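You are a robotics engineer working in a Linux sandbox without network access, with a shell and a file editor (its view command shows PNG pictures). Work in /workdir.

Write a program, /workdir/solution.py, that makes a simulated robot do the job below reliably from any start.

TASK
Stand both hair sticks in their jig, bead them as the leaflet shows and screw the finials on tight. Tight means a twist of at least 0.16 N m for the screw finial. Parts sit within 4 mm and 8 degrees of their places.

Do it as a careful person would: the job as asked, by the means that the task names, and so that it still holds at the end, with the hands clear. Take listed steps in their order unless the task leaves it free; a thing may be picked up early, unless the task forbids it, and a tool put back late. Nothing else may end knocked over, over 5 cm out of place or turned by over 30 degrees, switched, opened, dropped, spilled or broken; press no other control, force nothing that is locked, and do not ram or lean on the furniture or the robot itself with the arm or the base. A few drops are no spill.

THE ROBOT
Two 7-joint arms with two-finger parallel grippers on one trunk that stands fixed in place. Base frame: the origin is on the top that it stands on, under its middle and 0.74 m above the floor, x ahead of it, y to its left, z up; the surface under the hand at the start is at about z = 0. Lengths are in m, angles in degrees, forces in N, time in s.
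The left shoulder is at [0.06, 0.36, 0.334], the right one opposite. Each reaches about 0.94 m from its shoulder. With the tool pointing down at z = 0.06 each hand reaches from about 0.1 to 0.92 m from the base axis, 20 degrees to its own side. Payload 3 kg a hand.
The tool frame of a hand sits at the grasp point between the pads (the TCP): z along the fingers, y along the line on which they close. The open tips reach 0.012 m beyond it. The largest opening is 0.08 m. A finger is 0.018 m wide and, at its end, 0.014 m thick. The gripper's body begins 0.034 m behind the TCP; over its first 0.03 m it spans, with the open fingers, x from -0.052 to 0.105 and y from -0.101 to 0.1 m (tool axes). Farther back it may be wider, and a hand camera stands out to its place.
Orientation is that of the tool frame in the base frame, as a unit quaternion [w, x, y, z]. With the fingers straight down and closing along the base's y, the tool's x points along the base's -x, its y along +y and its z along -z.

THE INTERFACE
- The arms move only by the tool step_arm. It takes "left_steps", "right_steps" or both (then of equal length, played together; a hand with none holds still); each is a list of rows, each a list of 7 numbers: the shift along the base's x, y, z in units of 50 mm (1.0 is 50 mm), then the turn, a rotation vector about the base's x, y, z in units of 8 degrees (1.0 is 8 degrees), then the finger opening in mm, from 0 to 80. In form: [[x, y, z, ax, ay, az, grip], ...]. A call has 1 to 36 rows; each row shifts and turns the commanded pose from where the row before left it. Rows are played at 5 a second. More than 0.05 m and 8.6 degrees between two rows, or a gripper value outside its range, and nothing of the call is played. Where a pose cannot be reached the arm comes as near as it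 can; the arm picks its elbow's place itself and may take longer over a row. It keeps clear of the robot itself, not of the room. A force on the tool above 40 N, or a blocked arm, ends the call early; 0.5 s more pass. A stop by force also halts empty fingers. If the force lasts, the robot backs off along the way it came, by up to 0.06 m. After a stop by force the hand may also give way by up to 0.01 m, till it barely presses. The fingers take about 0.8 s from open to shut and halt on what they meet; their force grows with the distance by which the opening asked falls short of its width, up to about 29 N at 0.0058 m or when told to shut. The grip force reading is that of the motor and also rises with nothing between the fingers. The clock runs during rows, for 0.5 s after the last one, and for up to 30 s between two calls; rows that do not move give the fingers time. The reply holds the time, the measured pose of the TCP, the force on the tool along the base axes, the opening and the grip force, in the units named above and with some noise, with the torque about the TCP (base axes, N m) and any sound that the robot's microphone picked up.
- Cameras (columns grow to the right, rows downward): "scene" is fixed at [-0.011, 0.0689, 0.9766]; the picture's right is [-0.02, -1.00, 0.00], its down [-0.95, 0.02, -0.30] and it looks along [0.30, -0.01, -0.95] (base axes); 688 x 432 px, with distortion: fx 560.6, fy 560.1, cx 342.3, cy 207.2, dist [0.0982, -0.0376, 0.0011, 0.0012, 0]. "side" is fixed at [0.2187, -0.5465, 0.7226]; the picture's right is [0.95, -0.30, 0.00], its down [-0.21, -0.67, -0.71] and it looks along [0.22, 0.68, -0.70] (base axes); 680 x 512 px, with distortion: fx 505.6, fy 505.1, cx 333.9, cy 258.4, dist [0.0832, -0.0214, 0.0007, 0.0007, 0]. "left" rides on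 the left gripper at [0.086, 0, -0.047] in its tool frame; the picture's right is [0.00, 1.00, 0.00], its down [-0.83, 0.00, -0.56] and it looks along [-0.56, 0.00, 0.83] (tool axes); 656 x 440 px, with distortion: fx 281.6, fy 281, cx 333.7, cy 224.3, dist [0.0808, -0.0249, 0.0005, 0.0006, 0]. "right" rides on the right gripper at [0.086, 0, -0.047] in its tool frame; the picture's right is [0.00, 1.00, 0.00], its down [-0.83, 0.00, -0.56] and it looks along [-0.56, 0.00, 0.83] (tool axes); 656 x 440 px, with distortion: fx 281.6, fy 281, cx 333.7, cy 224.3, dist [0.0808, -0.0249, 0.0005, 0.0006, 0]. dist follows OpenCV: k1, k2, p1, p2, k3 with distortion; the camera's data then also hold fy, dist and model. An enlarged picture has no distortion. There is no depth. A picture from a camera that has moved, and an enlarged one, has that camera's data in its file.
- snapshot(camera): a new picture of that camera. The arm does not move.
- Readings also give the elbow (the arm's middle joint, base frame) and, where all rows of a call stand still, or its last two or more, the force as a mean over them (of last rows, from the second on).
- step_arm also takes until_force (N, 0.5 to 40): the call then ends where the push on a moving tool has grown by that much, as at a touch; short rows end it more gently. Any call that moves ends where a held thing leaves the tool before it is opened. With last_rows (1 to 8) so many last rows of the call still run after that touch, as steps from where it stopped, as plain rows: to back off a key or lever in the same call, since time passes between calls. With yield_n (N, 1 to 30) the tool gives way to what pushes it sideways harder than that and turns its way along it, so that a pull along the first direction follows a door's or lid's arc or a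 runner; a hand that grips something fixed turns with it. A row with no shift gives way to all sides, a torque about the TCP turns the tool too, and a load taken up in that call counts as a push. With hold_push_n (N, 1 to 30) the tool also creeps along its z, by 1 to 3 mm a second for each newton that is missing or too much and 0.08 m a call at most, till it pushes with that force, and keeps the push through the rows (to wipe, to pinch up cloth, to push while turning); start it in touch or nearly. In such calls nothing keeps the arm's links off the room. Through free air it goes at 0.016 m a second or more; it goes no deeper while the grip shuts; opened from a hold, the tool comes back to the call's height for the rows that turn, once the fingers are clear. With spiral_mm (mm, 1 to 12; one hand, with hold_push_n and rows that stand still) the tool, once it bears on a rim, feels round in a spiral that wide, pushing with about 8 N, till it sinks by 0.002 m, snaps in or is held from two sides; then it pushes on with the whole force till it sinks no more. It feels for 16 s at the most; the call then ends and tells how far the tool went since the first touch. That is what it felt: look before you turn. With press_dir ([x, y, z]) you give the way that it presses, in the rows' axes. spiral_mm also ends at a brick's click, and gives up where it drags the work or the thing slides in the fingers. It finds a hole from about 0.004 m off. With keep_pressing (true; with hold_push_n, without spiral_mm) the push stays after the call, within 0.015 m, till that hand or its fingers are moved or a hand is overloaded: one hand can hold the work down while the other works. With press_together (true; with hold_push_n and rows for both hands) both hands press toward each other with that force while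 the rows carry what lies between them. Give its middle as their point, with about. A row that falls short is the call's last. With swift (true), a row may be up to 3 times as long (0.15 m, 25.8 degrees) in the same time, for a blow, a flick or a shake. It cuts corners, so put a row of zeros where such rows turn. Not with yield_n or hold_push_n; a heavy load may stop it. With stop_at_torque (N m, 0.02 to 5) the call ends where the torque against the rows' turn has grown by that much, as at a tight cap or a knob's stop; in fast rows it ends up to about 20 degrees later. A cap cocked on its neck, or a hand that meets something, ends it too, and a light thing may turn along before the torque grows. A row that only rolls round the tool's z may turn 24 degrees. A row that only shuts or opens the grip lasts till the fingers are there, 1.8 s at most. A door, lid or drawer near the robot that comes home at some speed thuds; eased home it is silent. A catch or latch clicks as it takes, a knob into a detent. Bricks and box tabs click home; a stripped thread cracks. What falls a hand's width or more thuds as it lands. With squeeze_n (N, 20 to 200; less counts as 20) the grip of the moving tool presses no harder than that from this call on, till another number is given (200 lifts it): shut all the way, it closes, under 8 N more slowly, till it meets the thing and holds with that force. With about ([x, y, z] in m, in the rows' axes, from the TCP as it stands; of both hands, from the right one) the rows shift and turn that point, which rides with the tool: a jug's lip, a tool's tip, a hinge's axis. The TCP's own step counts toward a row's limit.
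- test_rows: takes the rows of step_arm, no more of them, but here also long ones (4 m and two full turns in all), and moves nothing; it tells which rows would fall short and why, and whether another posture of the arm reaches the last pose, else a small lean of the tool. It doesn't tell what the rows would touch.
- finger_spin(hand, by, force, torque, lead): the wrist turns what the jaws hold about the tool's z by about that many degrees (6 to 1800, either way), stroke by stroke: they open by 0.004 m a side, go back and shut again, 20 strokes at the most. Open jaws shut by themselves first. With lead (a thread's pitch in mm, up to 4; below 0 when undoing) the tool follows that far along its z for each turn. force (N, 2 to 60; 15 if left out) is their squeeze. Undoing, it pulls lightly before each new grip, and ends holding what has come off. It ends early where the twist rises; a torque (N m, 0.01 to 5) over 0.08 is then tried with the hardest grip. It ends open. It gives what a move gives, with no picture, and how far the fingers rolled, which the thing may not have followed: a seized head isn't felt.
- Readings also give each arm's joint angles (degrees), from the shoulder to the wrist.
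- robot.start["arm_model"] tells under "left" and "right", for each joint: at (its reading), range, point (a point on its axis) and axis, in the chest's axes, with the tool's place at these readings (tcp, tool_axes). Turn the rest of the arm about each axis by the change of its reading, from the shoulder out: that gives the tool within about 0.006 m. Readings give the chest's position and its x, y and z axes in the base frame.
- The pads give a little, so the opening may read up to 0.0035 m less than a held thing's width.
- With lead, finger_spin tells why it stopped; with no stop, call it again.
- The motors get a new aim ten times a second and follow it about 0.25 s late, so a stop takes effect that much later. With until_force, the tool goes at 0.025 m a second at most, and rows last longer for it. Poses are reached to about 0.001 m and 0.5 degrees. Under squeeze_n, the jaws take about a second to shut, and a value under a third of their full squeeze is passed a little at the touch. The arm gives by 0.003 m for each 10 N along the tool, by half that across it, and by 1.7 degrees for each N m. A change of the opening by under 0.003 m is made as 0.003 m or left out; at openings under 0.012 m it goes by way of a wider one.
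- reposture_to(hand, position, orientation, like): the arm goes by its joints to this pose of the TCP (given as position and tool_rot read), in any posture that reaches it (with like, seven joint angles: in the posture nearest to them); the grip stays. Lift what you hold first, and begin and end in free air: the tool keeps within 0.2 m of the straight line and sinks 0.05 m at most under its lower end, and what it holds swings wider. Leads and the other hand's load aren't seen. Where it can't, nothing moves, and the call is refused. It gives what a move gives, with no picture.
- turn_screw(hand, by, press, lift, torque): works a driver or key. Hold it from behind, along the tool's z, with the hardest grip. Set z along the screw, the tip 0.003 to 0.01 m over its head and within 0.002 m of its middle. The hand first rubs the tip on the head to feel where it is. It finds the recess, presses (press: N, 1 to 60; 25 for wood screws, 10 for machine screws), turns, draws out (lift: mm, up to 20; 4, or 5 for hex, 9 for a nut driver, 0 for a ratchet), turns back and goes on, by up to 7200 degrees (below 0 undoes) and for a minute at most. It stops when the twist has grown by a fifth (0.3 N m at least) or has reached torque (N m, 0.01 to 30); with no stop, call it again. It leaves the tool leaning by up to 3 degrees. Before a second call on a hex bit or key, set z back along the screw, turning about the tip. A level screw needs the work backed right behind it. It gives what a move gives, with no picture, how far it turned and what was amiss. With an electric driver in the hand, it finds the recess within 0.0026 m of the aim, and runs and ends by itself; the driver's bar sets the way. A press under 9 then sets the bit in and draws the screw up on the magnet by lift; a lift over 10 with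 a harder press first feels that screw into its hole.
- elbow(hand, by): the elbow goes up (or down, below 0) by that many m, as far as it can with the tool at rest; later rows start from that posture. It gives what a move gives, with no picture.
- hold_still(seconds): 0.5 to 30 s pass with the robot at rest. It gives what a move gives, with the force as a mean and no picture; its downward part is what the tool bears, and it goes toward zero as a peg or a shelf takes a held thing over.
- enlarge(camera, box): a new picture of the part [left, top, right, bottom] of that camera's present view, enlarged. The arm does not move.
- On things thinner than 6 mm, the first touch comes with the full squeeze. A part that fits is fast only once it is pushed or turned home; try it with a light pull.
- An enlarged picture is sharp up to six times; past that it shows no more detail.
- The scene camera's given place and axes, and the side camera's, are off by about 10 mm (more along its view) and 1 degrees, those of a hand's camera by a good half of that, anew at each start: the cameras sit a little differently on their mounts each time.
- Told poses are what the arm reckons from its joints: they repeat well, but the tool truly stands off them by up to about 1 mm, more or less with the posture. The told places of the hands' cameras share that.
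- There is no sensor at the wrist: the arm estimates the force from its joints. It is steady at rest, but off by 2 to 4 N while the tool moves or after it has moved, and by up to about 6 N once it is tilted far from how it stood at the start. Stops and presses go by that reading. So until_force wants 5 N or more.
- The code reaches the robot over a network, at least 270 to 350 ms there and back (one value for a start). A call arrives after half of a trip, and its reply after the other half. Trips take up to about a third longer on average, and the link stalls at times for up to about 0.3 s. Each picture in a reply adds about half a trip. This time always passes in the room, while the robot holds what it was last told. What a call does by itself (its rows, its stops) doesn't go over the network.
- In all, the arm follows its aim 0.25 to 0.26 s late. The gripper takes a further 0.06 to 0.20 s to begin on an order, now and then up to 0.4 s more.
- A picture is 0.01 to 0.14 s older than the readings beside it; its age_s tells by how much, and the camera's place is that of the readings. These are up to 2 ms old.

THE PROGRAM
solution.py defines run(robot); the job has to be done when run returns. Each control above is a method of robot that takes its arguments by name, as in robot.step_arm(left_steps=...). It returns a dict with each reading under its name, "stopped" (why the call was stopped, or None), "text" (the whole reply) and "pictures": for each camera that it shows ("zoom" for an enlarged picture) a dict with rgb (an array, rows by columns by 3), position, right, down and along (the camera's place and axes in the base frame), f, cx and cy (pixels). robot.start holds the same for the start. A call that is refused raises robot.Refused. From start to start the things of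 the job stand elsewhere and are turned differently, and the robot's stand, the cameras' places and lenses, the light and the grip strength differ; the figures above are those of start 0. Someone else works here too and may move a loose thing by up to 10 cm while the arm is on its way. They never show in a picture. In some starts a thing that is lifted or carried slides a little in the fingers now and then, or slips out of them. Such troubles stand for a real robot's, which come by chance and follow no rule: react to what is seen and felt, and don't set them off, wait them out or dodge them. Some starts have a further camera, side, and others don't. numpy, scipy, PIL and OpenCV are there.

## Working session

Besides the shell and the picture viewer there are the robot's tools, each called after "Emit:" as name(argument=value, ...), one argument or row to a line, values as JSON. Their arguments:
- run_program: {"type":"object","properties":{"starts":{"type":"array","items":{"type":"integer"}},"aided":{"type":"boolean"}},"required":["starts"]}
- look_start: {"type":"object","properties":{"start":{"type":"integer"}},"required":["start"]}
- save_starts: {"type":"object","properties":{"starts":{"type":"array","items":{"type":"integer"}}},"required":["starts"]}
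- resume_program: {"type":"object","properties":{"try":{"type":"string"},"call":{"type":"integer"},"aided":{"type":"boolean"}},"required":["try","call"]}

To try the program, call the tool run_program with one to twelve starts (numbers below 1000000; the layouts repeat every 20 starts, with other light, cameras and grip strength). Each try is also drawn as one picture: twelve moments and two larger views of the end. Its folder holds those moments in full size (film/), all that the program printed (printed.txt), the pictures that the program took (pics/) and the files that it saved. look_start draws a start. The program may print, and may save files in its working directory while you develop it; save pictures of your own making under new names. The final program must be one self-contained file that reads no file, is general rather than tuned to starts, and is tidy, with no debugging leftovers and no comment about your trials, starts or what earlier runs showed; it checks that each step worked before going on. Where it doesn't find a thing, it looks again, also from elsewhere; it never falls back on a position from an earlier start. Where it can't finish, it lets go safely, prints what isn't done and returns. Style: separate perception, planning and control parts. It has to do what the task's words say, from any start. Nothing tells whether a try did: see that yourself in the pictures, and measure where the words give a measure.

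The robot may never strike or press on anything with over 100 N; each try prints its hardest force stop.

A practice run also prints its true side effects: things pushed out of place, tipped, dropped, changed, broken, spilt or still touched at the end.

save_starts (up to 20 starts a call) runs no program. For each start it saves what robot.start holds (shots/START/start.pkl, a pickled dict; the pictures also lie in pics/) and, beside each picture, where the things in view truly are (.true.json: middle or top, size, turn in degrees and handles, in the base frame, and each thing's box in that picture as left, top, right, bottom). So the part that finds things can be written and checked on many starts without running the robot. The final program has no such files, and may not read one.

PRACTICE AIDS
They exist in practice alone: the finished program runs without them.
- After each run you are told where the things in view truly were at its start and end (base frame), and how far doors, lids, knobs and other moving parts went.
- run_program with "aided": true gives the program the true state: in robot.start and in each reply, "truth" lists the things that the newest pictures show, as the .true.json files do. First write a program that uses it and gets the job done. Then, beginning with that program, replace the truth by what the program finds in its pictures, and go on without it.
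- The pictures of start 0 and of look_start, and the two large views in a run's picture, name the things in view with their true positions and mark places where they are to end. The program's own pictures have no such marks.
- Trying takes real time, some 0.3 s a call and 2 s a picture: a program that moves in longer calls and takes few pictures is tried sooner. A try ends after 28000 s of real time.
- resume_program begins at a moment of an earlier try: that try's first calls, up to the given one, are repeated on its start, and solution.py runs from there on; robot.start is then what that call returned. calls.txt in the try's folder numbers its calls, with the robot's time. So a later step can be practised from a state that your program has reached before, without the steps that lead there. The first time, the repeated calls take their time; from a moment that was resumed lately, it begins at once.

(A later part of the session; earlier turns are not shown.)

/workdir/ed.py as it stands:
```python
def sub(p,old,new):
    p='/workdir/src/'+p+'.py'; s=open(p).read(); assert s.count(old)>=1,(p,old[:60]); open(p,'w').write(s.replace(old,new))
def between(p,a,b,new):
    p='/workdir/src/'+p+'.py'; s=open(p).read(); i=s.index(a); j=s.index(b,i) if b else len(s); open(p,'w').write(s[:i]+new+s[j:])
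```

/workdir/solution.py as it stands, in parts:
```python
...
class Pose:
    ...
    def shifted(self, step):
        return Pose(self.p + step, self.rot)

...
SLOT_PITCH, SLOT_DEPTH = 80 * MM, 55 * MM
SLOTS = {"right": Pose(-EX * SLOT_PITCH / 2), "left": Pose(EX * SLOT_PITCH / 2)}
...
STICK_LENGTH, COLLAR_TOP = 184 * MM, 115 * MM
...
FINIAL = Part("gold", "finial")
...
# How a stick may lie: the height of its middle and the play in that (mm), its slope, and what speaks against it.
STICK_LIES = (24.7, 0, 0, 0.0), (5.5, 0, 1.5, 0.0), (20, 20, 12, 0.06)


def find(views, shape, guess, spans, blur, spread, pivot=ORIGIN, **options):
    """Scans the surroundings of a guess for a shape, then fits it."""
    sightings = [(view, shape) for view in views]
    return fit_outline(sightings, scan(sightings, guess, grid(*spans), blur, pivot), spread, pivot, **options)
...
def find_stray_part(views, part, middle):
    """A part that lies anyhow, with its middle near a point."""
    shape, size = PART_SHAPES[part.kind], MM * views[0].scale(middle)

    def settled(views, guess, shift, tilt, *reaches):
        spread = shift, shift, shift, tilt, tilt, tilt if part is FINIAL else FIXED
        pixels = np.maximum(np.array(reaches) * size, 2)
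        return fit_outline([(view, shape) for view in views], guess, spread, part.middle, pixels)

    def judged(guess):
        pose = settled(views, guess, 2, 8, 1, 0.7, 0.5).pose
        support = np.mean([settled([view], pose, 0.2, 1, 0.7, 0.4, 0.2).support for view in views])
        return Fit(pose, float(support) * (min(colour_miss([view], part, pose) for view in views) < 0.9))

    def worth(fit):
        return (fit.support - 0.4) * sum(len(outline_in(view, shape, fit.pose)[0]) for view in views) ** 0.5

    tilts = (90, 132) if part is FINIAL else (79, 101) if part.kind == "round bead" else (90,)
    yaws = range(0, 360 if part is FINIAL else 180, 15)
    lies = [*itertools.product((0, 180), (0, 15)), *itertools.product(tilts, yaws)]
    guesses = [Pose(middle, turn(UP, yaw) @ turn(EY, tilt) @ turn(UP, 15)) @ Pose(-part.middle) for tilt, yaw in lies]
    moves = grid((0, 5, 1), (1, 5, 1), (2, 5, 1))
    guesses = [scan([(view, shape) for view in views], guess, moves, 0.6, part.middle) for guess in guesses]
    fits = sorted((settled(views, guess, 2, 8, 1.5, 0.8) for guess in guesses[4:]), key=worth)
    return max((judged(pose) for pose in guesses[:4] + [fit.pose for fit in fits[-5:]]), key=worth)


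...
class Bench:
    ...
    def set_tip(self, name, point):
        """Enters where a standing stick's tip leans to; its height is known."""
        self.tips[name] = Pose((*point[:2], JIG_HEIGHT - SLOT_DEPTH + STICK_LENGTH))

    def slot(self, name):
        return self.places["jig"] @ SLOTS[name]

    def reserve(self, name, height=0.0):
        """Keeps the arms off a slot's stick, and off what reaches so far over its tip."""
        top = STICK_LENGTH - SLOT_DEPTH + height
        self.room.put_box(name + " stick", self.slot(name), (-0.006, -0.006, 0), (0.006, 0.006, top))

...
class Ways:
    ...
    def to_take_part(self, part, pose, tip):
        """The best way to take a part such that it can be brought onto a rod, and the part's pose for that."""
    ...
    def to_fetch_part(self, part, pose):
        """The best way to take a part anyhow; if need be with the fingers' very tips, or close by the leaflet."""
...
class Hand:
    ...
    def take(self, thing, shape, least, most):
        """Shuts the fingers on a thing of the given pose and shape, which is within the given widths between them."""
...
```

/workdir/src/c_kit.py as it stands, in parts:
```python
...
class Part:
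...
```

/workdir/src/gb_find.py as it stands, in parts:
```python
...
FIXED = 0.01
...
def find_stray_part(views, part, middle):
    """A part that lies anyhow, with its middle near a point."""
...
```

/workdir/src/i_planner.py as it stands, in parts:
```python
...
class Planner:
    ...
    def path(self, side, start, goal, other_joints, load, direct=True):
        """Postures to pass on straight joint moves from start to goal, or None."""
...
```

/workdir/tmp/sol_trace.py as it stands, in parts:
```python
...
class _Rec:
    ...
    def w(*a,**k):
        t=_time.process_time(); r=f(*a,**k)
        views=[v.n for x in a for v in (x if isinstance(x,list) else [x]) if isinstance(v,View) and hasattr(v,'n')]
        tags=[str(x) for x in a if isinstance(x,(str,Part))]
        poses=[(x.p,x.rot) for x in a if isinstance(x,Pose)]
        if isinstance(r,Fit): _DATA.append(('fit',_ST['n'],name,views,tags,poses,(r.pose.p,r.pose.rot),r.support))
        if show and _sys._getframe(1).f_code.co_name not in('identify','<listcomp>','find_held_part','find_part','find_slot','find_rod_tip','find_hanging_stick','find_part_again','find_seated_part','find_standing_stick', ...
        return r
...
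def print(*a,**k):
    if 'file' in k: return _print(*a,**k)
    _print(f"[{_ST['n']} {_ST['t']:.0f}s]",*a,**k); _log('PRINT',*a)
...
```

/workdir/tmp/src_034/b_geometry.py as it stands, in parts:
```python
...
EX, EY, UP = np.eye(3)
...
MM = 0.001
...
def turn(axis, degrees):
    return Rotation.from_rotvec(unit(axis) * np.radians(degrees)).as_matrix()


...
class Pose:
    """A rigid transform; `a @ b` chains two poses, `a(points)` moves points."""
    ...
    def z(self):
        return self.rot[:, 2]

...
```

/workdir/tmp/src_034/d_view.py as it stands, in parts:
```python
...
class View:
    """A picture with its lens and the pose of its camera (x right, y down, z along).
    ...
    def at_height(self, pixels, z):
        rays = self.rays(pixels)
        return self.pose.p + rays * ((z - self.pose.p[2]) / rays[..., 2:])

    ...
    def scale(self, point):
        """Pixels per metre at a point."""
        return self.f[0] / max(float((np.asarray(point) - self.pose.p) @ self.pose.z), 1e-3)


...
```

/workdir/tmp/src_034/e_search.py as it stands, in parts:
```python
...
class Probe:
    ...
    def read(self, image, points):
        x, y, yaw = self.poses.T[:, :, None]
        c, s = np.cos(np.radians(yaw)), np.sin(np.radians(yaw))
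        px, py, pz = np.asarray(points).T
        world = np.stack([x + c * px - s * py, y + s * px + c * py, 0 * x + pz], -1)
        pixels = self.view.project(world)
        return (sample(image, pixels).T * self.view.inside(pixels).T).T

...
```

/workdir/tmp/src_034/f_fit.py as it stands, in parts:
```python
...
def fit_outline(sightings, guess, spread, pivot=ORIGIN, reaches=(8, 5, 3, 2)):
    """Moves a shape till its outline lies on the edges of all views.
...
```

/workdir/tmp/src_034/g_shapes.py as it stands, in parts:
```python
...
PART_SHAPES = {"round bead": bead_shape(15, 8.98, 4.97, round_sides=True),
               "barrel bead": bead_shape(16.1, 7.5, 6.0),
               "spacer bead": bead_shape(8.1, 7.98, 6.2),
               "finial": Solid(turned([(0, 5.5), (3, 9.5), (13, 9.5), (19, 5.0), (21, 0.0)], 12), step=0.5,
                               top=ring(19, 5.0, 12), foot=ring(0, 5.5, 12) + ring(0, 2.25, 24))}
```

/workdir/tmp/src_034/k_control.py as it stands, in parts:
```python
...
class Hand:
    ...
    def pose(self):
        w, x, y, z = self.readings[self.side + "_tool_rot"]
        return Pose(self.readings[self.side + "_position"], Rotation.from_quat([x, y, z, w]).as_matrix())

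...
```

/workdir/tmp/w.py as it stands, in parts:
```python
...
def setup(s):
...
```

View /workdir/tmp/m.png

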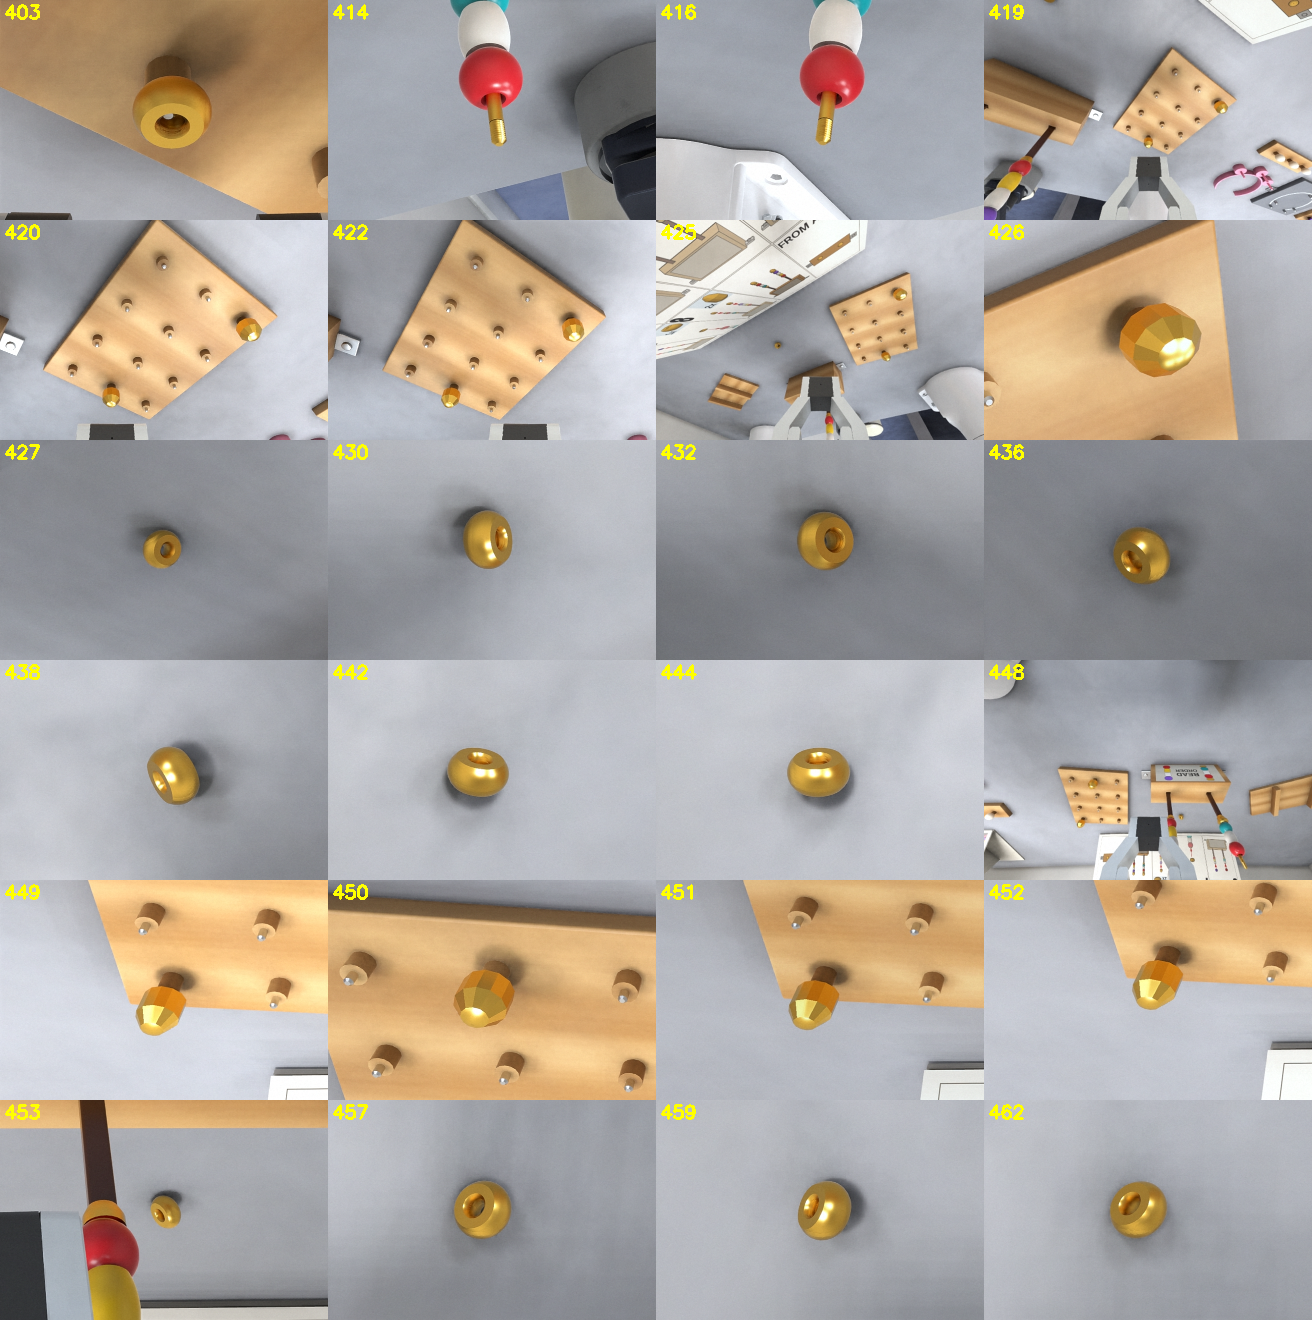

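```bash
cd /workdir && cat src/j_ways.py | sed -n 95,290p; sed -n 1,130p src/g_shapes.py | grep -n -i -A12 "bead\|spacer" | head -80
```

```text
def stick_grasp(stick, grasp, details):
    """The tool's pose that takes a lying stick with the camera over its blade, or None."""
    across = unit(np.cross(UP, stick.z))
    level = Pose(stick(UP * grasp.along), np.array([stick.z, across, np.cross(stick.z, across)]).T)
    tool = level @ Pose(rot=turn(EX, grasp.roll)) @ tool_pose(ORIGIN, 0, -grasp.lean)
    by_tips = grasp.lean == 15 or (grasp.lean == 0 and not grasp.on_rod)
    depths = (7, 8, 9) if by_tips else (2.5, 6.5, 7.5, 8.5, 9.5, 10.2)
    return with_room(tool, details, -tool.z, depths, STICK_OPEN)


def part_grasps(part, pose, headings, lean, details, short=0.0):
    """The tool's poses that take a part by its sides, so far short of its middle as the hand leans."""
    depths = np.arange({"spacer bead": 6, "finial": 3}.get(part.kind, 4), 10.1, 0.5)
    back = EX * np.copysign(short, lean)
    tools = [tool_pose(pose(part.middle) + turn(UP, heading) @ back, heading, -lean) for heading in headings]
    return list(filter(None, (with_room(tool, details, UP, depths, OPEN) for tool in tools)))


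def orbit(tool, centre, degrees, step=15.0):
    """The poses of a tool that turns clockwise about the vertical through a point."""
    angles = np.linspace(0, degrees, int(np.ceil(abs(degrees) / step - 1e-6)) + 1)
    return [tool.turned(turn(UP, -angle), centre) for angle in angles]


class Ways:
    """Plans ways for the hands, from the newest readings and what is known of the bench."""

    def __init__(self, planner, bench, readings):
        self.planner, self.bench, self.readings = planner, bench, readings

    def joints(self, side):
        return np.array(self.readings[side + "_joint angles"], float)

    def rate(self, side, options, extra=0.0, other_joints=Planner.RESTING):
        if not len(options):
            return []
        choices = self.planner.rate(side, options, self.joints(side), other_joints)
        return [Way(side, poses, choice.joints, choice.cost + more)
                for poses, choice, more in zip(options, choices, np.broadcast_to(extra, len(options)))]

    def best(self, side, options, extra=0.0):
        return cheapest(self.rate(side, options, extra))

    def change(self, side):
        """What it costs to park the other arm first."""
        return 0.4 * (abs(self.joints(OTHER[side]) - Planner.RESTING).max() > 8)

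    def to_look(self, point, distance, elevations, apart=0.08, headings=HEADINGS):
        """Two places side by side, from which either hand sees a point, best with nothing near the lines of sight."""
        ways = []
        for side in SIDES:
            tools = [viewpoint(point, distance, heading, elevation) for heading in headings for elevation in elevations]
            options = [side_by_side(tool, apart) for tool in tools
                       if self.planner.sees(side, tool, [point], Planner.RESTING)]
            options = list(filter(self.planner.sweeps_free, options))
            sights = [[self.bench.sight(point, (pose @ TOLD_MOUNT).p) for pose in poses] for poses in options]
            extra = [self.change(side) + np.clip(1 - np.array(sight) / 0.008, 0, 1) @ (3, 2) for sight in sights]
            ways.append(self.best(side, options, extra))
        return cheapest(ways)

    def to_watch(self, slot, other_way):
        """Two places from which a hand sees the other one's stick over its slot, best along the jig."""
        side, other, postures = OTHER[other_way.side], self.planner.arms[other_way.side], [other_way.joints]
        for pose in other_way.poses[1:]:
            postures += list(other.solve(pose.p, pose.rot, postures[-1])[0])
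        marks = slot.p + np.outer((0.003, 0.03, 0.06), UP)
        options, extra = [], []
        for heading, elevation, distance in itertools.product(range(10, 360, 20), (32, 47, 130, 145), (0.26, 0.34)):
            poses = side_by_side(viewpoint(marks[1], distance, heading, elevation), 0.09)
            seen = all(self.planner.sees(side, pose, marks, postures[:2]) for pose in poses)
            if seen and self.planner.sweeps_free(poses):
                options.append(poses)
                extra.append(2 * np.cos(np.radians(heading)) ** 2 + 3 * distance)
        return cheapest(self.rate(side, options, extra, np.array(postures)))

    def to_take(self, side, grasps, extra=0.0, hover=0.09):
        heights = np.linspace(hover, 0, int(hover / 0.05) + 2)
        return self.rate(side, [[tool.shifted(UP * height) for height in heights] for tool in grasps], extra)

    def to_stand(self, side, held, slot, dearest=BARRED):
        """From over a slot down into it and away from the stick again, such that the other hand can watch."""
        options = []
        for yaw in (0, 180):
            tool = slot @ Pose.flat(0, 0, yaw) @ held.inverse()
            home = tool.shifted(-UP * SLOT_DEPTH)
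            options.append([tool.shifted(UP * 0.025), tool, home, home.shifted(-0.035 * home.z)])
        ways = sorted(self.rate(side, options), key=lambda way: way.cost)
        return next((way for way in ways if way.cost < dearest and self.to_watch(slot, way)), None)

    def stick_takes(self, sticks, grasps):
        """All ways to take one of the sticks, the best first, each with its stick and grasp."""
        choices = [(stick, grasp, stick_grasp(stick, grasp, details))
                   for stick, details in zip(sticks, map(self.bench.details, sticks)) for grasp in grasps]
        choices, found = [choice for choice in choices if choice[2]], []
        for side in SIDES:
            ways = self.to_take(side, [tool for *_, tool in choices], [grasp.cost for _, grasp, _ in choices])
            found += [(way, stick, grasp) for way, (stick, grasp, _) in zip(ways, choices) if way.cost < BARRED]
        return sorted(found, key=lambda take: take[0].cost)

    def to_take_for_standing(self, sticks, slot):
        """The way, the stick and the grasp that best get a stick into the slot, or None."""
        best, least, standing = None, 7.0, {}
        for way, stick, grasp in self.stick_takes(sticks, STANDING_GRASPS):
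            if way.cost > least:
                break
            held = way.poses[-1].inverse() @ stick
            key = way.side, grasp, abs(held.x[1]) > 0.7
            if key not in standing:
                standing[key] = self.to_stand(way.side, held, slot, least - way.cost)
            if standing[key] and way.cost + standing[key].cost < least:
                best, least = (way, stick, grasp), way.cost + standing[key].cost
        return best

    def free_spots(self, near):
        """Points of the bare table, those with more room and nearer by first."""
        jig = self.bench.places["jig"].p
        spots = area_points(0.44, 0.8, 0.0, 0.04) + (0.4, jig[1], 0)
        room = np.minimum(self.bench.free_space(spots), cdist(spots, ARM_FEET).min(1) - 0.2)
        return spots[np.argsort(0.1 * np.linalg.norm(spots - near * (1, 1, 0), axis=1) - np.minimum(room, 0.1))]

    def to_lay_for_standing(self, side, held, slot):
        """A way to lay a stick on the table where it can be taken anew and stood."""
        lying = [Pose.flat(*spot[:2], yaw, 7 * MM) @ Pose(-0.11 * EX, np.array([EY, UP, EX]).T)
                 for spot in self.free_spots(slot.p)[:24] for yaw in range(0, 360, 45)]
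        lying = [stick for stick in lying
                 if self.bench.free_space(stick(np.outer(np.linspace(0, 0.2, 9), UP)) * (1, 1, 0)).min() > 0.035]
        upright = Pose.flat(0, 0, 0 if abs(held.x[1]) > 0.7 else 90)
        flips = [upright, upright @ Pose.flat(0, 0, 180)]
        tools = [min((stick @ flip @ held.inverse() for flip in flips), key=lambda tool: tool.z[2]) for stick in lying]
        ways = sorted(zip(self.to_take(side, tools), lying), key=lambda pair: pair[0].cost)
        ways = [(way, stick) for way, stick in ways if way.cost < 3][:30]
        take = self.to_take_for_standing([stick for _, stick in ways], slot)
        return next((way for way, stick in ways if take and stick is take[1]), None)

    def lays(self, side, cargo):
        """Ways to put something on the table just as it was taken, one for each stretch of free spots."""
        for spots in np.array_split(self.free_spots(cargo.grasp.p)[:120], 15):
            tools = [Pose(spot + UP * 0.015, turn(UP, yaw) @ cargo.grasp.rot)
                     for spot in spots for yaw in range(0, 360, 60)]
            footprints = [(tool @ cargo.held)(cargo.hull) * (1, 1, 0) for tool in tools]
            room = np.array([self.bench.free_space(points).min() for points in footprints])
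            yield cheapest(self.to_take(side, tools, 20 * np.clip(0.05 - room, 0, None) + BARRED * (room < 0.01)))

    def to_lay(self, side, cargo):
        return first_cheap(self.lays(side, cargo), 3)

    def to_lay_for_threading(self, side, cargo, part, tip):
        """A way to put a part on the table where it can be taken anew and brought onto a rod."""
        def with_onward_cost(way):
            pose = way.poses[-1] @ cargo.held
            take = self.to_take_part(part, pose.shifted(-UP * pose(cargo.hull)[:, 2].min()), tip)
            return replace(way, cost=way.cost + (take[0].cost if take else 20))

        return first_cheap(map(with_onward_cost, filter(None, self.lays(side, cargo))), 7)

    def over_rod(self, held, tip):
        """The tool's poses that put a held part's foot on a rod's tip."""
        return [Pose(tip.p, turn(UP, heading)) @ held.inverse() for heading in HEADINGS]

    def to_thread(self, side, held, tip):
        """Two places to look at a rod's tip from, then onto the tip and down the rod."""
        options = [[*peeking(tool, tip.p), tool, tool.shifted(UP * (tip.p[2] - 0.022 - tool.p[2]))]
                   for tool in self.over_rod(held, tip)]
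        return self.best(side, options)

    def to_screw(self, side, held, tip, extra=0.0):
        """Two places to look at a rod's tip from, then onto the tip and round it as far as may be.

        There is none for a camera that is so low that the beads hide the tip from it.
        """
        eye = peeking(self.over_rod(held, tip)[0], tip.p)[0] @ TOLD_MOUNT
        if unit(eye.p - tip.p)[2] < -0.3:
            return None
        ways = []
        for span in (240, 180, 120, 90, 60):
            options = [[*peeking(tool, tip.p), *orbit(tool.shifted(-UP * STARTED), tip.p, span, ORBIT_STEP)]
                       for tool in self.over_rod(held, tip)]
            ways.append(self.best(side, options, extra + 120 / span))
            if ways[-1] and ways[-1].cost < extra + 2.5:
                break
        return cheapest(ways)

    def to_take_part(self, part, pose, tip):
        """The best way to take a part such that it can be brought onto a rod, and the part's pose for that."""
        details = self.bench.details(pose)
        onward = self.to_screw if part is FINIAL else self.to_thread
        ends = [pose] if part is FINIAL else [pose, pose.turned(turn(pose.y, 180), pose(part.middle))]
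        if abs(pose.z[2]) > 0.97:
            ends = [max(ends, key=lambda end: end.z[2])]
            choices = [(HEADINGS, lean, lean / 20) for lean in LEANS]
            choices += [(range(0, 360, 10), lean, 0.5) for lean in CRAMPED_LEANS]
        else:
            choices = [([heading_of(pose.z) + back], lean, 0.0) for lean in (0, 35, 20, -18, 45) for back in (0, 180)]
        best, least = None, BARRED
        for headings, lean, extra in choices:
            grasps = part_grasps(part, pose, headings, lean, details)
103:def bead_shape(height, waist, end, round_sides=False):
104:    """A bead standing on its foot: radius at its waist and at its ends, and the rims of its end faces."""
105-    levels = np.linspace(-1, 1, 21)
106-    radii = np.sqrt(waist ** 2 - (levels * height / 2) ** 2) if round_sides else waist - (waist - end) * levels ** 2
107-    top, foot = (ring(z, 3.46) + ([] if round_sides else ring(z, end)) for z in (height, 0))
108-    return Solid(turned(zip((levels + 1) * height / 2, radii)), step=0.5, top=top, foot=foot)
109-
110-
111-def rod_shape(length):
112-    """The free end of a rod, from its tip down."""
113-    profile = (-length / MM - 5, 2.0), (-1.2, 2.0), (0, 1.0)
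114-    return Solid(turned(profile, 32), step=0.3, top=ring(0, 1.0, 18), lowest=-length / MM)
115-
116-
--
126:PART_SHAPES = {"round bead": bead_shape(15, 8.98, 4.97, round_sides=True),
127:               "barrel bead": bead_shape(16.1, 7.5, 6.0),
128:               "spacer bead": bead_shape(8.1, 7.98, 6.2),
129-               "finial": Solid(turned([(0, 5.5), (3, 9.5), (13, 9.5), (19, 5.0), (21, 0.0)], 12), step=0.5,
130-                               top=ring(19, 5.0, 12), foot=ring(0, 5.5, 12) + ring(0, 2.25, 24))}
```

```bash
cd /workdir && cat > tmp/r182.py <<'E'
exec(open('/workdir/dev.py').read())
import time
d='/workdir/runs/039_start182'
calls=[l.split() for l in open(d+'/calls.txt')]
ns=[int(c[0]) for c in calls if c[3] in('snapshot','enlarge')]
fs=sorted(f for f in glob.glob(d+'/pics/*.png') if not os.path.basename(f).startswith('000'))
fs.sort(key=lambda f:int(os.path.basename(f).split('_')[0]))
files=dict(zip(ns,fs))
def view(n):
    j=json.load(open(files[n][:-4]+'.json')); j['rgb']=cv2.cvtColor(cv2.imread(files[n]),cv2.COLOR_BGR2RGB)
    return View(j)
SP=Part("gold","spacer bead")
def blob(v):
    im=v.rgb.astype(float); m=(im[...,0]-im[...,2])>45
    ys,xs=np.nonzero(m); return v.at_height(np.array([xs.mean(),ys.mean()]),0.007)
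E
python3 - <<'E'
exec(open('/workdir/tmp/r182.py').read())
shape=PART_SHAPES[SP.kind]
for n in (430,432,436,438,442,457,459):
    v=view(n); mid=blob(v); t=time.time()
    f=find_stray_part([v],SP,mid); t=time.time()-t
    best=[]
    for tilt in (30,45,60):
        for yaw in range(0,360,30):
            g=Pose(mid,turn(UP,yaw)@turn(EY,tilt))@Pose(-SP.middle)
            size=MM*v.scale(mid)
            ft=fit_outline([(v,shape)],g,(2,2,2,8,8,FIXED),SP.middle,np.maximum(np.array((1.5,1,0.7,0.5,0.3))*size,2))
            best.append((ft.support,ft.pose))
    s,p=max(best,key=lambda b:b[0])
    print(n,mid,'old %.2f'%f.support,f.pose.z,'%.1fs'%t,'| tilted %.2f'%s,p.z,'tilt',round(np.degrees(np.arccos(abs(p.z[2])))))
E
grep -n "def find_stray_part" -A3 src/gb_find.py; cat src/f_fit.py | sed -n 40,113p
```

```text
430 [0.4366 0.0018 0.007 ] old 0.74 [0.5312 0.7996 0.2801] 1.0s | tilted 0.96 [-0.0709 -0.8427  0.5337] tilt 58
432 [ 0.4333 -0.0043  0.007 ] old 0.54 [ 0.1825  0.9653 -0.1866] 0.8s | tilted 0.98 [-0.0748 -0.8382  0.5402] tilt 57
436 [ 0.4323 -0.0101  0.007 ] old 0.57 [ 0.2311  0.8913 -0.3902] 0.9s | tilted 0.93 [-0.0591 -0.8334  0.5495] tilt 57
438 [ 0.4356 -0.0036  0.007 ] old 0.73 [0.0751 0.9942 0.077 ] 0.9s | tilted 0.96 [-0.0562 -0.8357  0.5463] tilt 57
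442 [ 0.4409 -0.0032  0.007 ] old 0.72 [0.2403 0.9091 0.3402] 0.8s | tilted 0.93 [-0.0651 -0.8387  0.5407] tilt 57
457 [ 0.439  -0.0091  0.007 ] old 0.58 [-0.1035  0.9572 -0.2701] 0.8s | tilted 0.93 [-0.0574 -0.8298  0.5551] tilt 56
459 [ 0.4349 -0.0035  0.007 ] old 0.73 [-0.2978  0.8878  0.3509] 0.9s | tilted 0.95 [-0.0591 -0.8351  0.5469] tilt 57
170:def find_stray_part(views, part, middle):
171-    """A part that lies anyhow, with its middle near a point."""
172-    shape, size = PART_SHAPES[part.kind], MM * views[0].scale(middle)
173-
    bend = np.minimum(before[pick] - 2 * here[pick] + after[pick], -1e-6)
    return offsets[pick[1]] + step * np.clip(0.5 * (before[pick] - after[pick]) / bend, -1, 1), peaks[pick] > 3.0


def nudged(pose, twist, pivot):
    """A pose moved along and turned about its own axes, which pass through the pivot."""
    move = Pose.small(twist)
    return pose @ move.shifted(pivot - move.rot @ pivot)


def fit_outline(sightings, guess, spread, pivot=ORIGIN, reaches=(8, 5, 3, 2)):
    """Moves a shape till its outline lies on the edges of all views.

    `sightings` pairs each view with the shape as it shows there. `spread` tells how far the pose
    may be from the guess: mm along and degrees about the shape's own axes.
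    """
    stiffness = np.diag(1 / np.maximum(spread, 1e-3) ** 2)
    twist = np.zeros(6)
    support = 0.0
    for reach in reaches:
        pose = nudged(guess, twist, pivot)
        matches, count = [], 0
        for view, shape in sightings:
            points, tangents = outline_in(view, shape, pose)
            if len(points):
                pixels, normals = pixels_and_normals(view, pose(points), tangents @ pose.rot.T)
                offsets, clear = nearest_edges(view, pixels, normals, reach)
                matches.append((view, points[clear], (pixels + offsets[:, None] * normals)[clear], normals[clear]))
                count += len(points)
        if sum(len(match[1]) for match in matches) < 8:
            return Fit(guess, 0.0)

        def misses(tried):
            moved = nudged(guess, tried, pivot)
            return np.concatenate([((view.project(moved(points)) - edges) * normals).sum(1)
                                   for view, points, edges, normals in matches])

        for _ in range(3):
            now = misses(twist)
            jacobian = np.stack([(misses(twist + 1e-3 * axis) - now) / 1e-3 for axis in np.eye(6)], 1)
            weighted = jacobian.T / (1 + (now / max(0.5, reach / 4)) ** 2)
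            twist = twist - np.linalg.solve(weighted @ jacobian + stiffness, weighted @ now + stiffness @ twist)
        support = np.sum(abs(misses(twist)) < 1.2) / count
    return Fit(nudged(guess, twist, pivot), float(support))


def grid(*spans):
    """All twists (mm, degrees) on a grid; each span is (axis, half range, step)."""
    axes = [np.linspace(-half, half, 2 * int(np.ceil(half / step)) + 1) for _, half, step in spans]
    twists = np.zeros((int(np.prod([len(axis) for axis in axes])), 6))
    twists[:, [span[0] for span in spans]] = np.stack(np.meshgrid(*axes), -1).reshape(len(twists), -1)
    return twists


def scan(sightings, guess, twists, blur, pivot=ORIGIN):
    """The pose, among small moves of the guess, whose outline meets the most edges."""
    rots = guess.rot @ Rotation.from_rotvec(np.radians(twists[:, 3:])).as_matrix()
    places = guess(twists[:, :3] * MM + pivot) - rots @ pivot
    scores = np.zeros(len(twists))
    for view, shape in sightings:
        points, tangents = outline_in(view, shape, guess)
        if not len(points):
            continue
        every = len(points) // 160 + 1
        points, tangents = points[::every], tangents[::every]
        slopes = view.slopes(blur * MM * view.scale(guess(points.mean(0))))
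        for part in np.array_split(np.arange(len(twists)), len(twists) // 3000 + 1):
            moved = points @ rots[part].transpose(0, 2, 1) + places[part, None]
            pixels, normals = pixels_and_normals(view, moved, tangents @ rots[part].transpose(0, 2, 1))
            xx, xy, yy = np.moveaxis(sample(slopes, pixels), -1, 0)
            across = xx * normals[..., 0] ** 2 + 2 * xy * normals[..., 0] * normals[..., 1] + yy * normals[..., 1] ** 2
            clear = np.sqrt(np.maximum(across, 0)) - np.sqrt(np.maximum(xx + yy - across, 0))
            scores[part] += (np.maximum(clear, 0) / (abs(clear) + 20) * view.inside(pixels)).sum(1)
    return nudged(guess, twists[np.argmax(scores)], pivot)
```

```bash
cd /workdir && sed -n 290,326p src/j_ways.py; cat tmp/w.py; sed -n 60,95p src/j_ways.py; cat exp/e13.py; grep -n "def take" -A28 src/k_control.py
```

```text
            grasps = part_grasps(part, pose, headings, lean, details)
            for side in SIDES:
                take = cheapest(self.to_take(side, grasps, self.change(side) + extra, hover=0.035))
                for end in ends if take else ():
                    held = take.poses[-1].inverse() @ end
                    rest = held.z[2] < 0.4 and take.cost < least and onward(side, held, tip)
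                    if rest and take.cost + rest.cost < least:
                        least = take.cost + rest.cost
                        best = replace(take, cost=least), end
            if least < 3.5:
                break
        return best

    def to_fetch_part(self, part, pose):
        """The best way to take a part anyhow; if need be with the fingers' very tips, or close by the leaflet."""
        square = [place.yaw + np.arange(0, 360, 90) for place in self.bench.places.values()]
        headings = np.concatenate([heading_of(pose.z) + np.arange(0, 360, 10), *square])
        for berth, short in itertools.product((0.01, 0.002, -0.006), (0, 4 * MM, 6.5 * MM, 8 * MM)):
            self.bench.fence_leaflet(berth)
            details = self.bench.details(pose)
            grasps = [tool for lean in FETCHING_LEANS
                      for tool in part_grasps(part, pose, headings, lean, details, short)]
            way = cheapest(way for side in SIDES for way in self.to_take(side, grasps, hover=0.11))
            if way:
                break
        self.bench.fence_leaflet()
        return way

    def to_tighten(self, tip):
        """A way to screw a finial that sits on a rod's tip, with either hand."""
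        ways = []
        for lean in LEANS:
            held = tool_pose(FINIAL.middle + 3 * MM * UP, 0, -lean).inverse()
            ways += [self.to_screw(side, held, tip, self.change(side) + lean / 20) for side in SIDES]
            if cheapest(ways) and cheapest(ways).cost < 2.5:
                break
        return cheapest(ways)
from dev import *
import time
JX=pickle.load(open('/workdir/tmp/jigxy.pkl','rb'))
def setup(s):
    st=load_start(s); pl=Planner(st); b=Bench(pl.room); L=true_layout(s)
    b.place('jig',Pose.flat(*JX[s][:2],90,JIG_HEIGHT))
    for n in('leaflet','board','rest'): b.place(n,L[n])
    rd=dict(st)
    for side in SIDES: rd[side+'_joint angles']=Planner.RESTING.copy()
    b.sticks=[]
    for t in truth(s):
        if t['name']=='hair stick':
            f=Pose.flat(*t['centre'][:2],t['yaw']-90,0.0253)
            b.sticks.append(f@Pose((-0.092,0,0),np.array([EY,UP,EX]).T))
    return pl,b,Ways(pl,b,rd),rd
def d(w): return None if w is None else f'{w.side} {w.cost:.2f} p {np.round(w.poses[-1].p,3)} z {np.round(w.poses[0].z,2)}'
    """Points all over the two fingers, in the tool's frame."""
    profile = [(0, 11.5), (6, 11.2), (-6, 11.2), *itertools.product((-9, 0, 9), (8, 2, -4))]
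    pad = [(x, y, z) for x, z in profile for y in np.linspace(0, 14, 4)]
    stem = itertools.product((-10, 0, 10), (8, 16, 24), (-14, -24))
    points = np.array([*pad, *stem]) + (0, opening / 2, 0)
    return np.r_[points, points * (1, -1, 1)] * MM


def with_room(tool, details, back, depths, opening):
    """The tool drawn back by the least of the depths at which its open fingers touch nothing."""
    for depth in depths:
        pose = tool.shifted(back * depth * MM)
        if details.distance(pose(finger_points(opening))).min() > 1 * MM:
            return pose
    return None


def viewpoint(point, distance, heading, elevation):
    """The tool's pose whose camera looks down at a point; past 90 degrees the hand is upside down."""
    tool = tool_pose(ORIGIN, heading, 55.8 - elevation)
    camera = tool @ TOLD_MOUNT
    return tool.shifted(point - distance * camera.z - camera.p)


def side_by_side(tool, apart):
    return [tool.shifted(side * apart / 2 * tool.y) for side in (-1, 1)]


def peeking(tool, tip):
    """Two places over a rod's tip from which the camera sees it past the fingers."""
    tool = tool.shifted(UP * 0.025)
    x, _, z = tool.inverse()(tip)
    return side_by_side(tool.shifted(-max(0.034 - 0.77 * x - z, 0) * tool.z), 0.05)


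def stick_grasp(stick, grasp, details):
_SPOTS={2:[('jig',(-0.06,1))],6:[('jig',(0.062,1)),('jig',(0.0,1))]}
_seen=set()
def _plant(job,part,choices):
    pose=job.scout.find_part(part); b=job.bench
    for thing,(x,y) in choices:
        L,W,_=FLAT_TOPS[thing]; r=part.width/2+3.5*MM
        x=x*(L/2+r) if abs(x)==1 else x; y=y*(W/2+r) if abs(y)==1 else y
        target=Pose(b.places[thing](np.array([x,y,0]))*(1,1,0))
        way=job.ways.to_fetch_part(part,target)
        if not way: print('no plant',thing); continue
        held=way.poses[-1].inverse()@target; det=b.details(pose)
        tools=[Pose(pose.p,turn(UP,h))@held.inverse() for h in range(0,360,15)]
        tools=[t for t in tools if det.distance(t(finger_points(OPEN))).min()>1*MM]
        take=cheapest(job.ways.to_take(way.side,tools,hover=0.035))
        if not take: print('no take',thing,x,y); continue
        hand=job.grasp_part(part,take,pose)
        job.scout.start(way); hand.descend(way.poses[-1].shifted(UP*0.7*MM)); hand.release(OPEN); hand.rise(0.11)
        print('planted',part,thing,round(x,3),round(y,3),np.round(target.p,3),np.round(way.poses[-1].z,2))
        raise Trouble('planted')
_tbd=Job.thread_bead
def _tb2(self,name,part):
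    k=sum(map(len,self.bench.beads.values()))
    if k not in _seen and k in _SPOTS:
        _seen.add(k); _plant(self,part,_SPOTS[k])
    return _tbd(self,name,part)
Job.thread_bead=_tb2

Job.TRIES=4
_stp=Job.steps
Job.steps=lambda self: list(_stp(self))[:-6]
141:    def take(self, thing, shape, least, most):
142-        """Shuts the fingers on a thing of the given pose and shape, which is within the given widths between them."""
143-        grasp = self.pose
144-        self.set_grip(0)
145-        if self.opening * MM > most + 1.5 * MM:
146-            self.play([self.row()] * 4)
147-        if self.opening * MM > most + 2.5 * MM:
148-            raise Trouble(f"the {self.side} fingers shut on something else")
149-        self.cargo = Cargo(grasp.inverse() @ thing, grasp, least, shape.hull)
150-        self.check_cargo()
151-
152-    def check_cargo(self):
153-        if self.opening * MM < max(self.cargo.width - 5.5 * MM, 1 * MM):
154-            self.lose_cargo()
155-
156-    def lose_cargo(self):
157-        self.cargo, self.load = None, NO_LOAD
158-        raise Trouble(f"the {self.side} hand is empty")
159-
160-    def release(self, opening=30):
161-        self.cargo, self.load = None, NO_LOAD
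162-        self.set_grip(opening)
163-
164-    def travel(self, joints, target=None):
165-        """Goes through free air to a posture; where the robot refuses a move, by another way."""
166-        target, load = target or self.arm.tool(joints), np.r_[finger_balls(self.opening), self.load]
167-        for refusals in range(7):
168-            vias = self.planner.path(self.side, self.joints, joints, self.other_joints, load, direct=refusals % 2 == 0)
169-            if vias is None:
```

```bash
cd /workdir && mkdir -p tmp/src_039 && cp src/*.py tmp/src_039/ && cp solution.py tmp/solution_039.py && python3 - <<'E'
exec(open('ed.py').read())
sub('gb_find','''    tilts = (90, 132) if part is FINIAL else (79, 101) if part.kind == "round bead" else (90,)
    yaws = range(0, 360 if part is FINIAL else 180, 15)
    lies = [*itertools.product((0, 180), (0, 15)), *itertools.product(tilts, yaws)]
''','''    yaws = range(0, 360 if part is FINIAL else 180, 15)
    lies = [*itertools.product((0, 180), (0, 15)), *itertools.product(PART_LIES[part.kind], yaws)]
''')
sub('gb_find','''STICK_LIES = (24.7, 0, 0, 0.0), (5.5, 0, 1.5, 0.0), (20, 20, 12, 0.06)
''','''STICK_LIES = (24.7, 0, 0, 0.0), (5.5, 0, 1.5, 0.0), (20, 20, 12, 0.06)

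# How a part may lie on its side or on a shoulder: the tilts of its bore, in degrees.
PART_LIES = {"round bead": (50, 79, 101, 130), "barrel bead": (90,), "spacer bead": (57, 90, 123),
             "finial": (37, 90, 132, 158)}
''')
E
(python3 - <<'E'
exec(open('/workdir/tmp/r182.py').read())
for n in (427,430,432,436,438,442,444,457,459,462):
    v=view(n); mid=blob(v); t=time.time()
    f=find_stray_part([v],SP,mid); t=time.time()-t
    print(n,'%.2f'%f.support,f.pose.z,'%.1fs'%t,flush=True)
# other zooms of the tour: what does the middle of each picture give?
hi=[]
for n in [n for n in ns if 425<n<640 and 'zoom' in files[n]]:
    v=view(n)
    mid=v.at_height(np.array([v.cx,v.cy]),0.008)
    c=np.array([v.rgb.shape[1]/2,v.rgb.shape[0]/2]); 
    for h in (0.008,):
        mid=v.at_height(c,h)
        if np.linalg.norm(mid[:2]-(0.435,-0.006))<0.025: continue
        for fin in ((0.292,-0.223),(0.431,-0.285)):
            m2=v.at_height(c,0.024)
            if np.linalg.norm(m2[:2]-fin)<0.025: mid=m2
        f=find_stray_part([v],SP,mid); hi.append((round(f.support,2),n))
print(len(hi),sorted(hi)[::-1][:12])
E
) > tmp/a.txt 2>&1 &
python3 - <<'E'
import sys; sys.path.insert(0,'/workdir/tmp')
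exec(open('/workdir/tmp/w.py').read())
SP=Part("gold","spacer bead"); RB=Part("red","round bead")
pl,b,ways,rd=setup(2); b.sticks=[]
for name in SLOTS:
    b.reserve(name); b.set_tip(name,b.slot(name)(UP*(STICK_LENGTH-SLOT_DEPTH)))
for part,tilt,yaws in ((SP,57,(-94,0,45,90,150,200)),(RB,50,(-94,45,150)),(FINIAL,37,(-94,45)),(FINIAL,158,(-94,45))):
  for yaw in yaws:
    p=Pose(np.array([0.435,-0.006,0.01]),turn(UP,yaw)@turn(EY,tilt))@Pose(-part.middle)
    p=p.shifted(-UP*p(PART_SHAPES[part.kind].hull)[:,2].min())
    t=time.time(); take=ways.to_take_part(part,p,b.tips['left']); f=ways.to_fetch_part(part,p) if not take or take[0].cost>=8 else None
    print(part,tilt,yaw,d(take and take[0]),'| fetch',d(f),'%.1fs'%(time.time()-t),flush=True)
E
wait; cat tmp/a.txt
```

```text
gold spacer bead 57 -94 left 2.48 p [ 0.435 -0.006  0.013] z [ 0.  0. -1.] | fetch None 1.1s
gold spacer bead 57 0 left 1.80 p [ 0.435 -0.006  0.013] z [ 0.  0. -1.] | fetch None 1.0s
gold spacer bead 57 45 right 1.32 p [ 0.435 -0.006  0.013] z [ 0.  0. -1.] | fetch None 1.1s
gold spacer bead 57 90 right 2.48 p [ 0.435 -0.006  0.013] z [ 0.  0. -1.] | fetch None 1.0s
gold spacer bead 57 150 left 1.90 p [ 0.435 -0.006  0.013] z [ 0.  0. -1.] | fetch None 1.1s
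gold spacer bead 57 200 left 2.47 p [ 0.435 -0.006  0.013] z [ 0.  0. -1.] | fetch None 1.1s
red round bead 50 -94 left 2.99 p [ 0.435 -0.006  0.013] z [ 0.  0. -1.] | fetch None 1.1s
red round bead 50 45 right 1.79 p [ 0.435 -0.006  0.013] z [ 0.  0. -1.] | fetch None 1.1s
red round bead 50 150 left 2.40 p [ 0.435 -0.006  0.013] z [ 0.  0. -1.] | fetch None 1.1s
gold finial 37 -94 left 3.45 p [ 0.435 -0.006  0.014] z [ 0.04  0.57 -0.82] | fetch None 9.4s
gold finial 37 45 right 2.91 p [ 0.435 -0.006  0.013] z [ 0.  0. -1.] | fetch None 4.6s
gold finial 158 -94 None | fetch right 0.18 p [ 0.435 -0.006  0.015] z [-0.31 -0.15 -0.94] 38.7s
gold finial 158 45 None | fetch right 0.19 p [ 0.435 -0.006  0.015] z [-0.31 -0.14 -0.94] 40.0s
427 0.93 [ 0.0705  0.8334 -0.5482] 2.0s
430 0.97 [ 0.0678  0.8419 -0.5354] 1.8s
432 0.97 [ 0.0725  0.8361 -0.5437] 2.0s
436 0.93 [ 0.0595  0.8278 -0.5579] 1.9s
438 0.96 [ 0.0556  0.8344 -0.5484] 1.8s
442 0.93 [ 0.0637  0.8368 -0.5438] 1.8s
444 0.95 [ 0.0655  0.8371 -0.543 ] 1.9s
457 0.99 [ 0.0631  0.8256 -0.5607] 1.5s
459 0.96 [ 0.0627  0.8337 -0.5487] 1.9s
462 0.96 [ 0.0559  0.8276 -0.5586] 1.7s
Traceback (most recent call last):
  File "<stdin>", line 10, in <module>
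AttributeError: 'View' object has no attribute 'cx'
```

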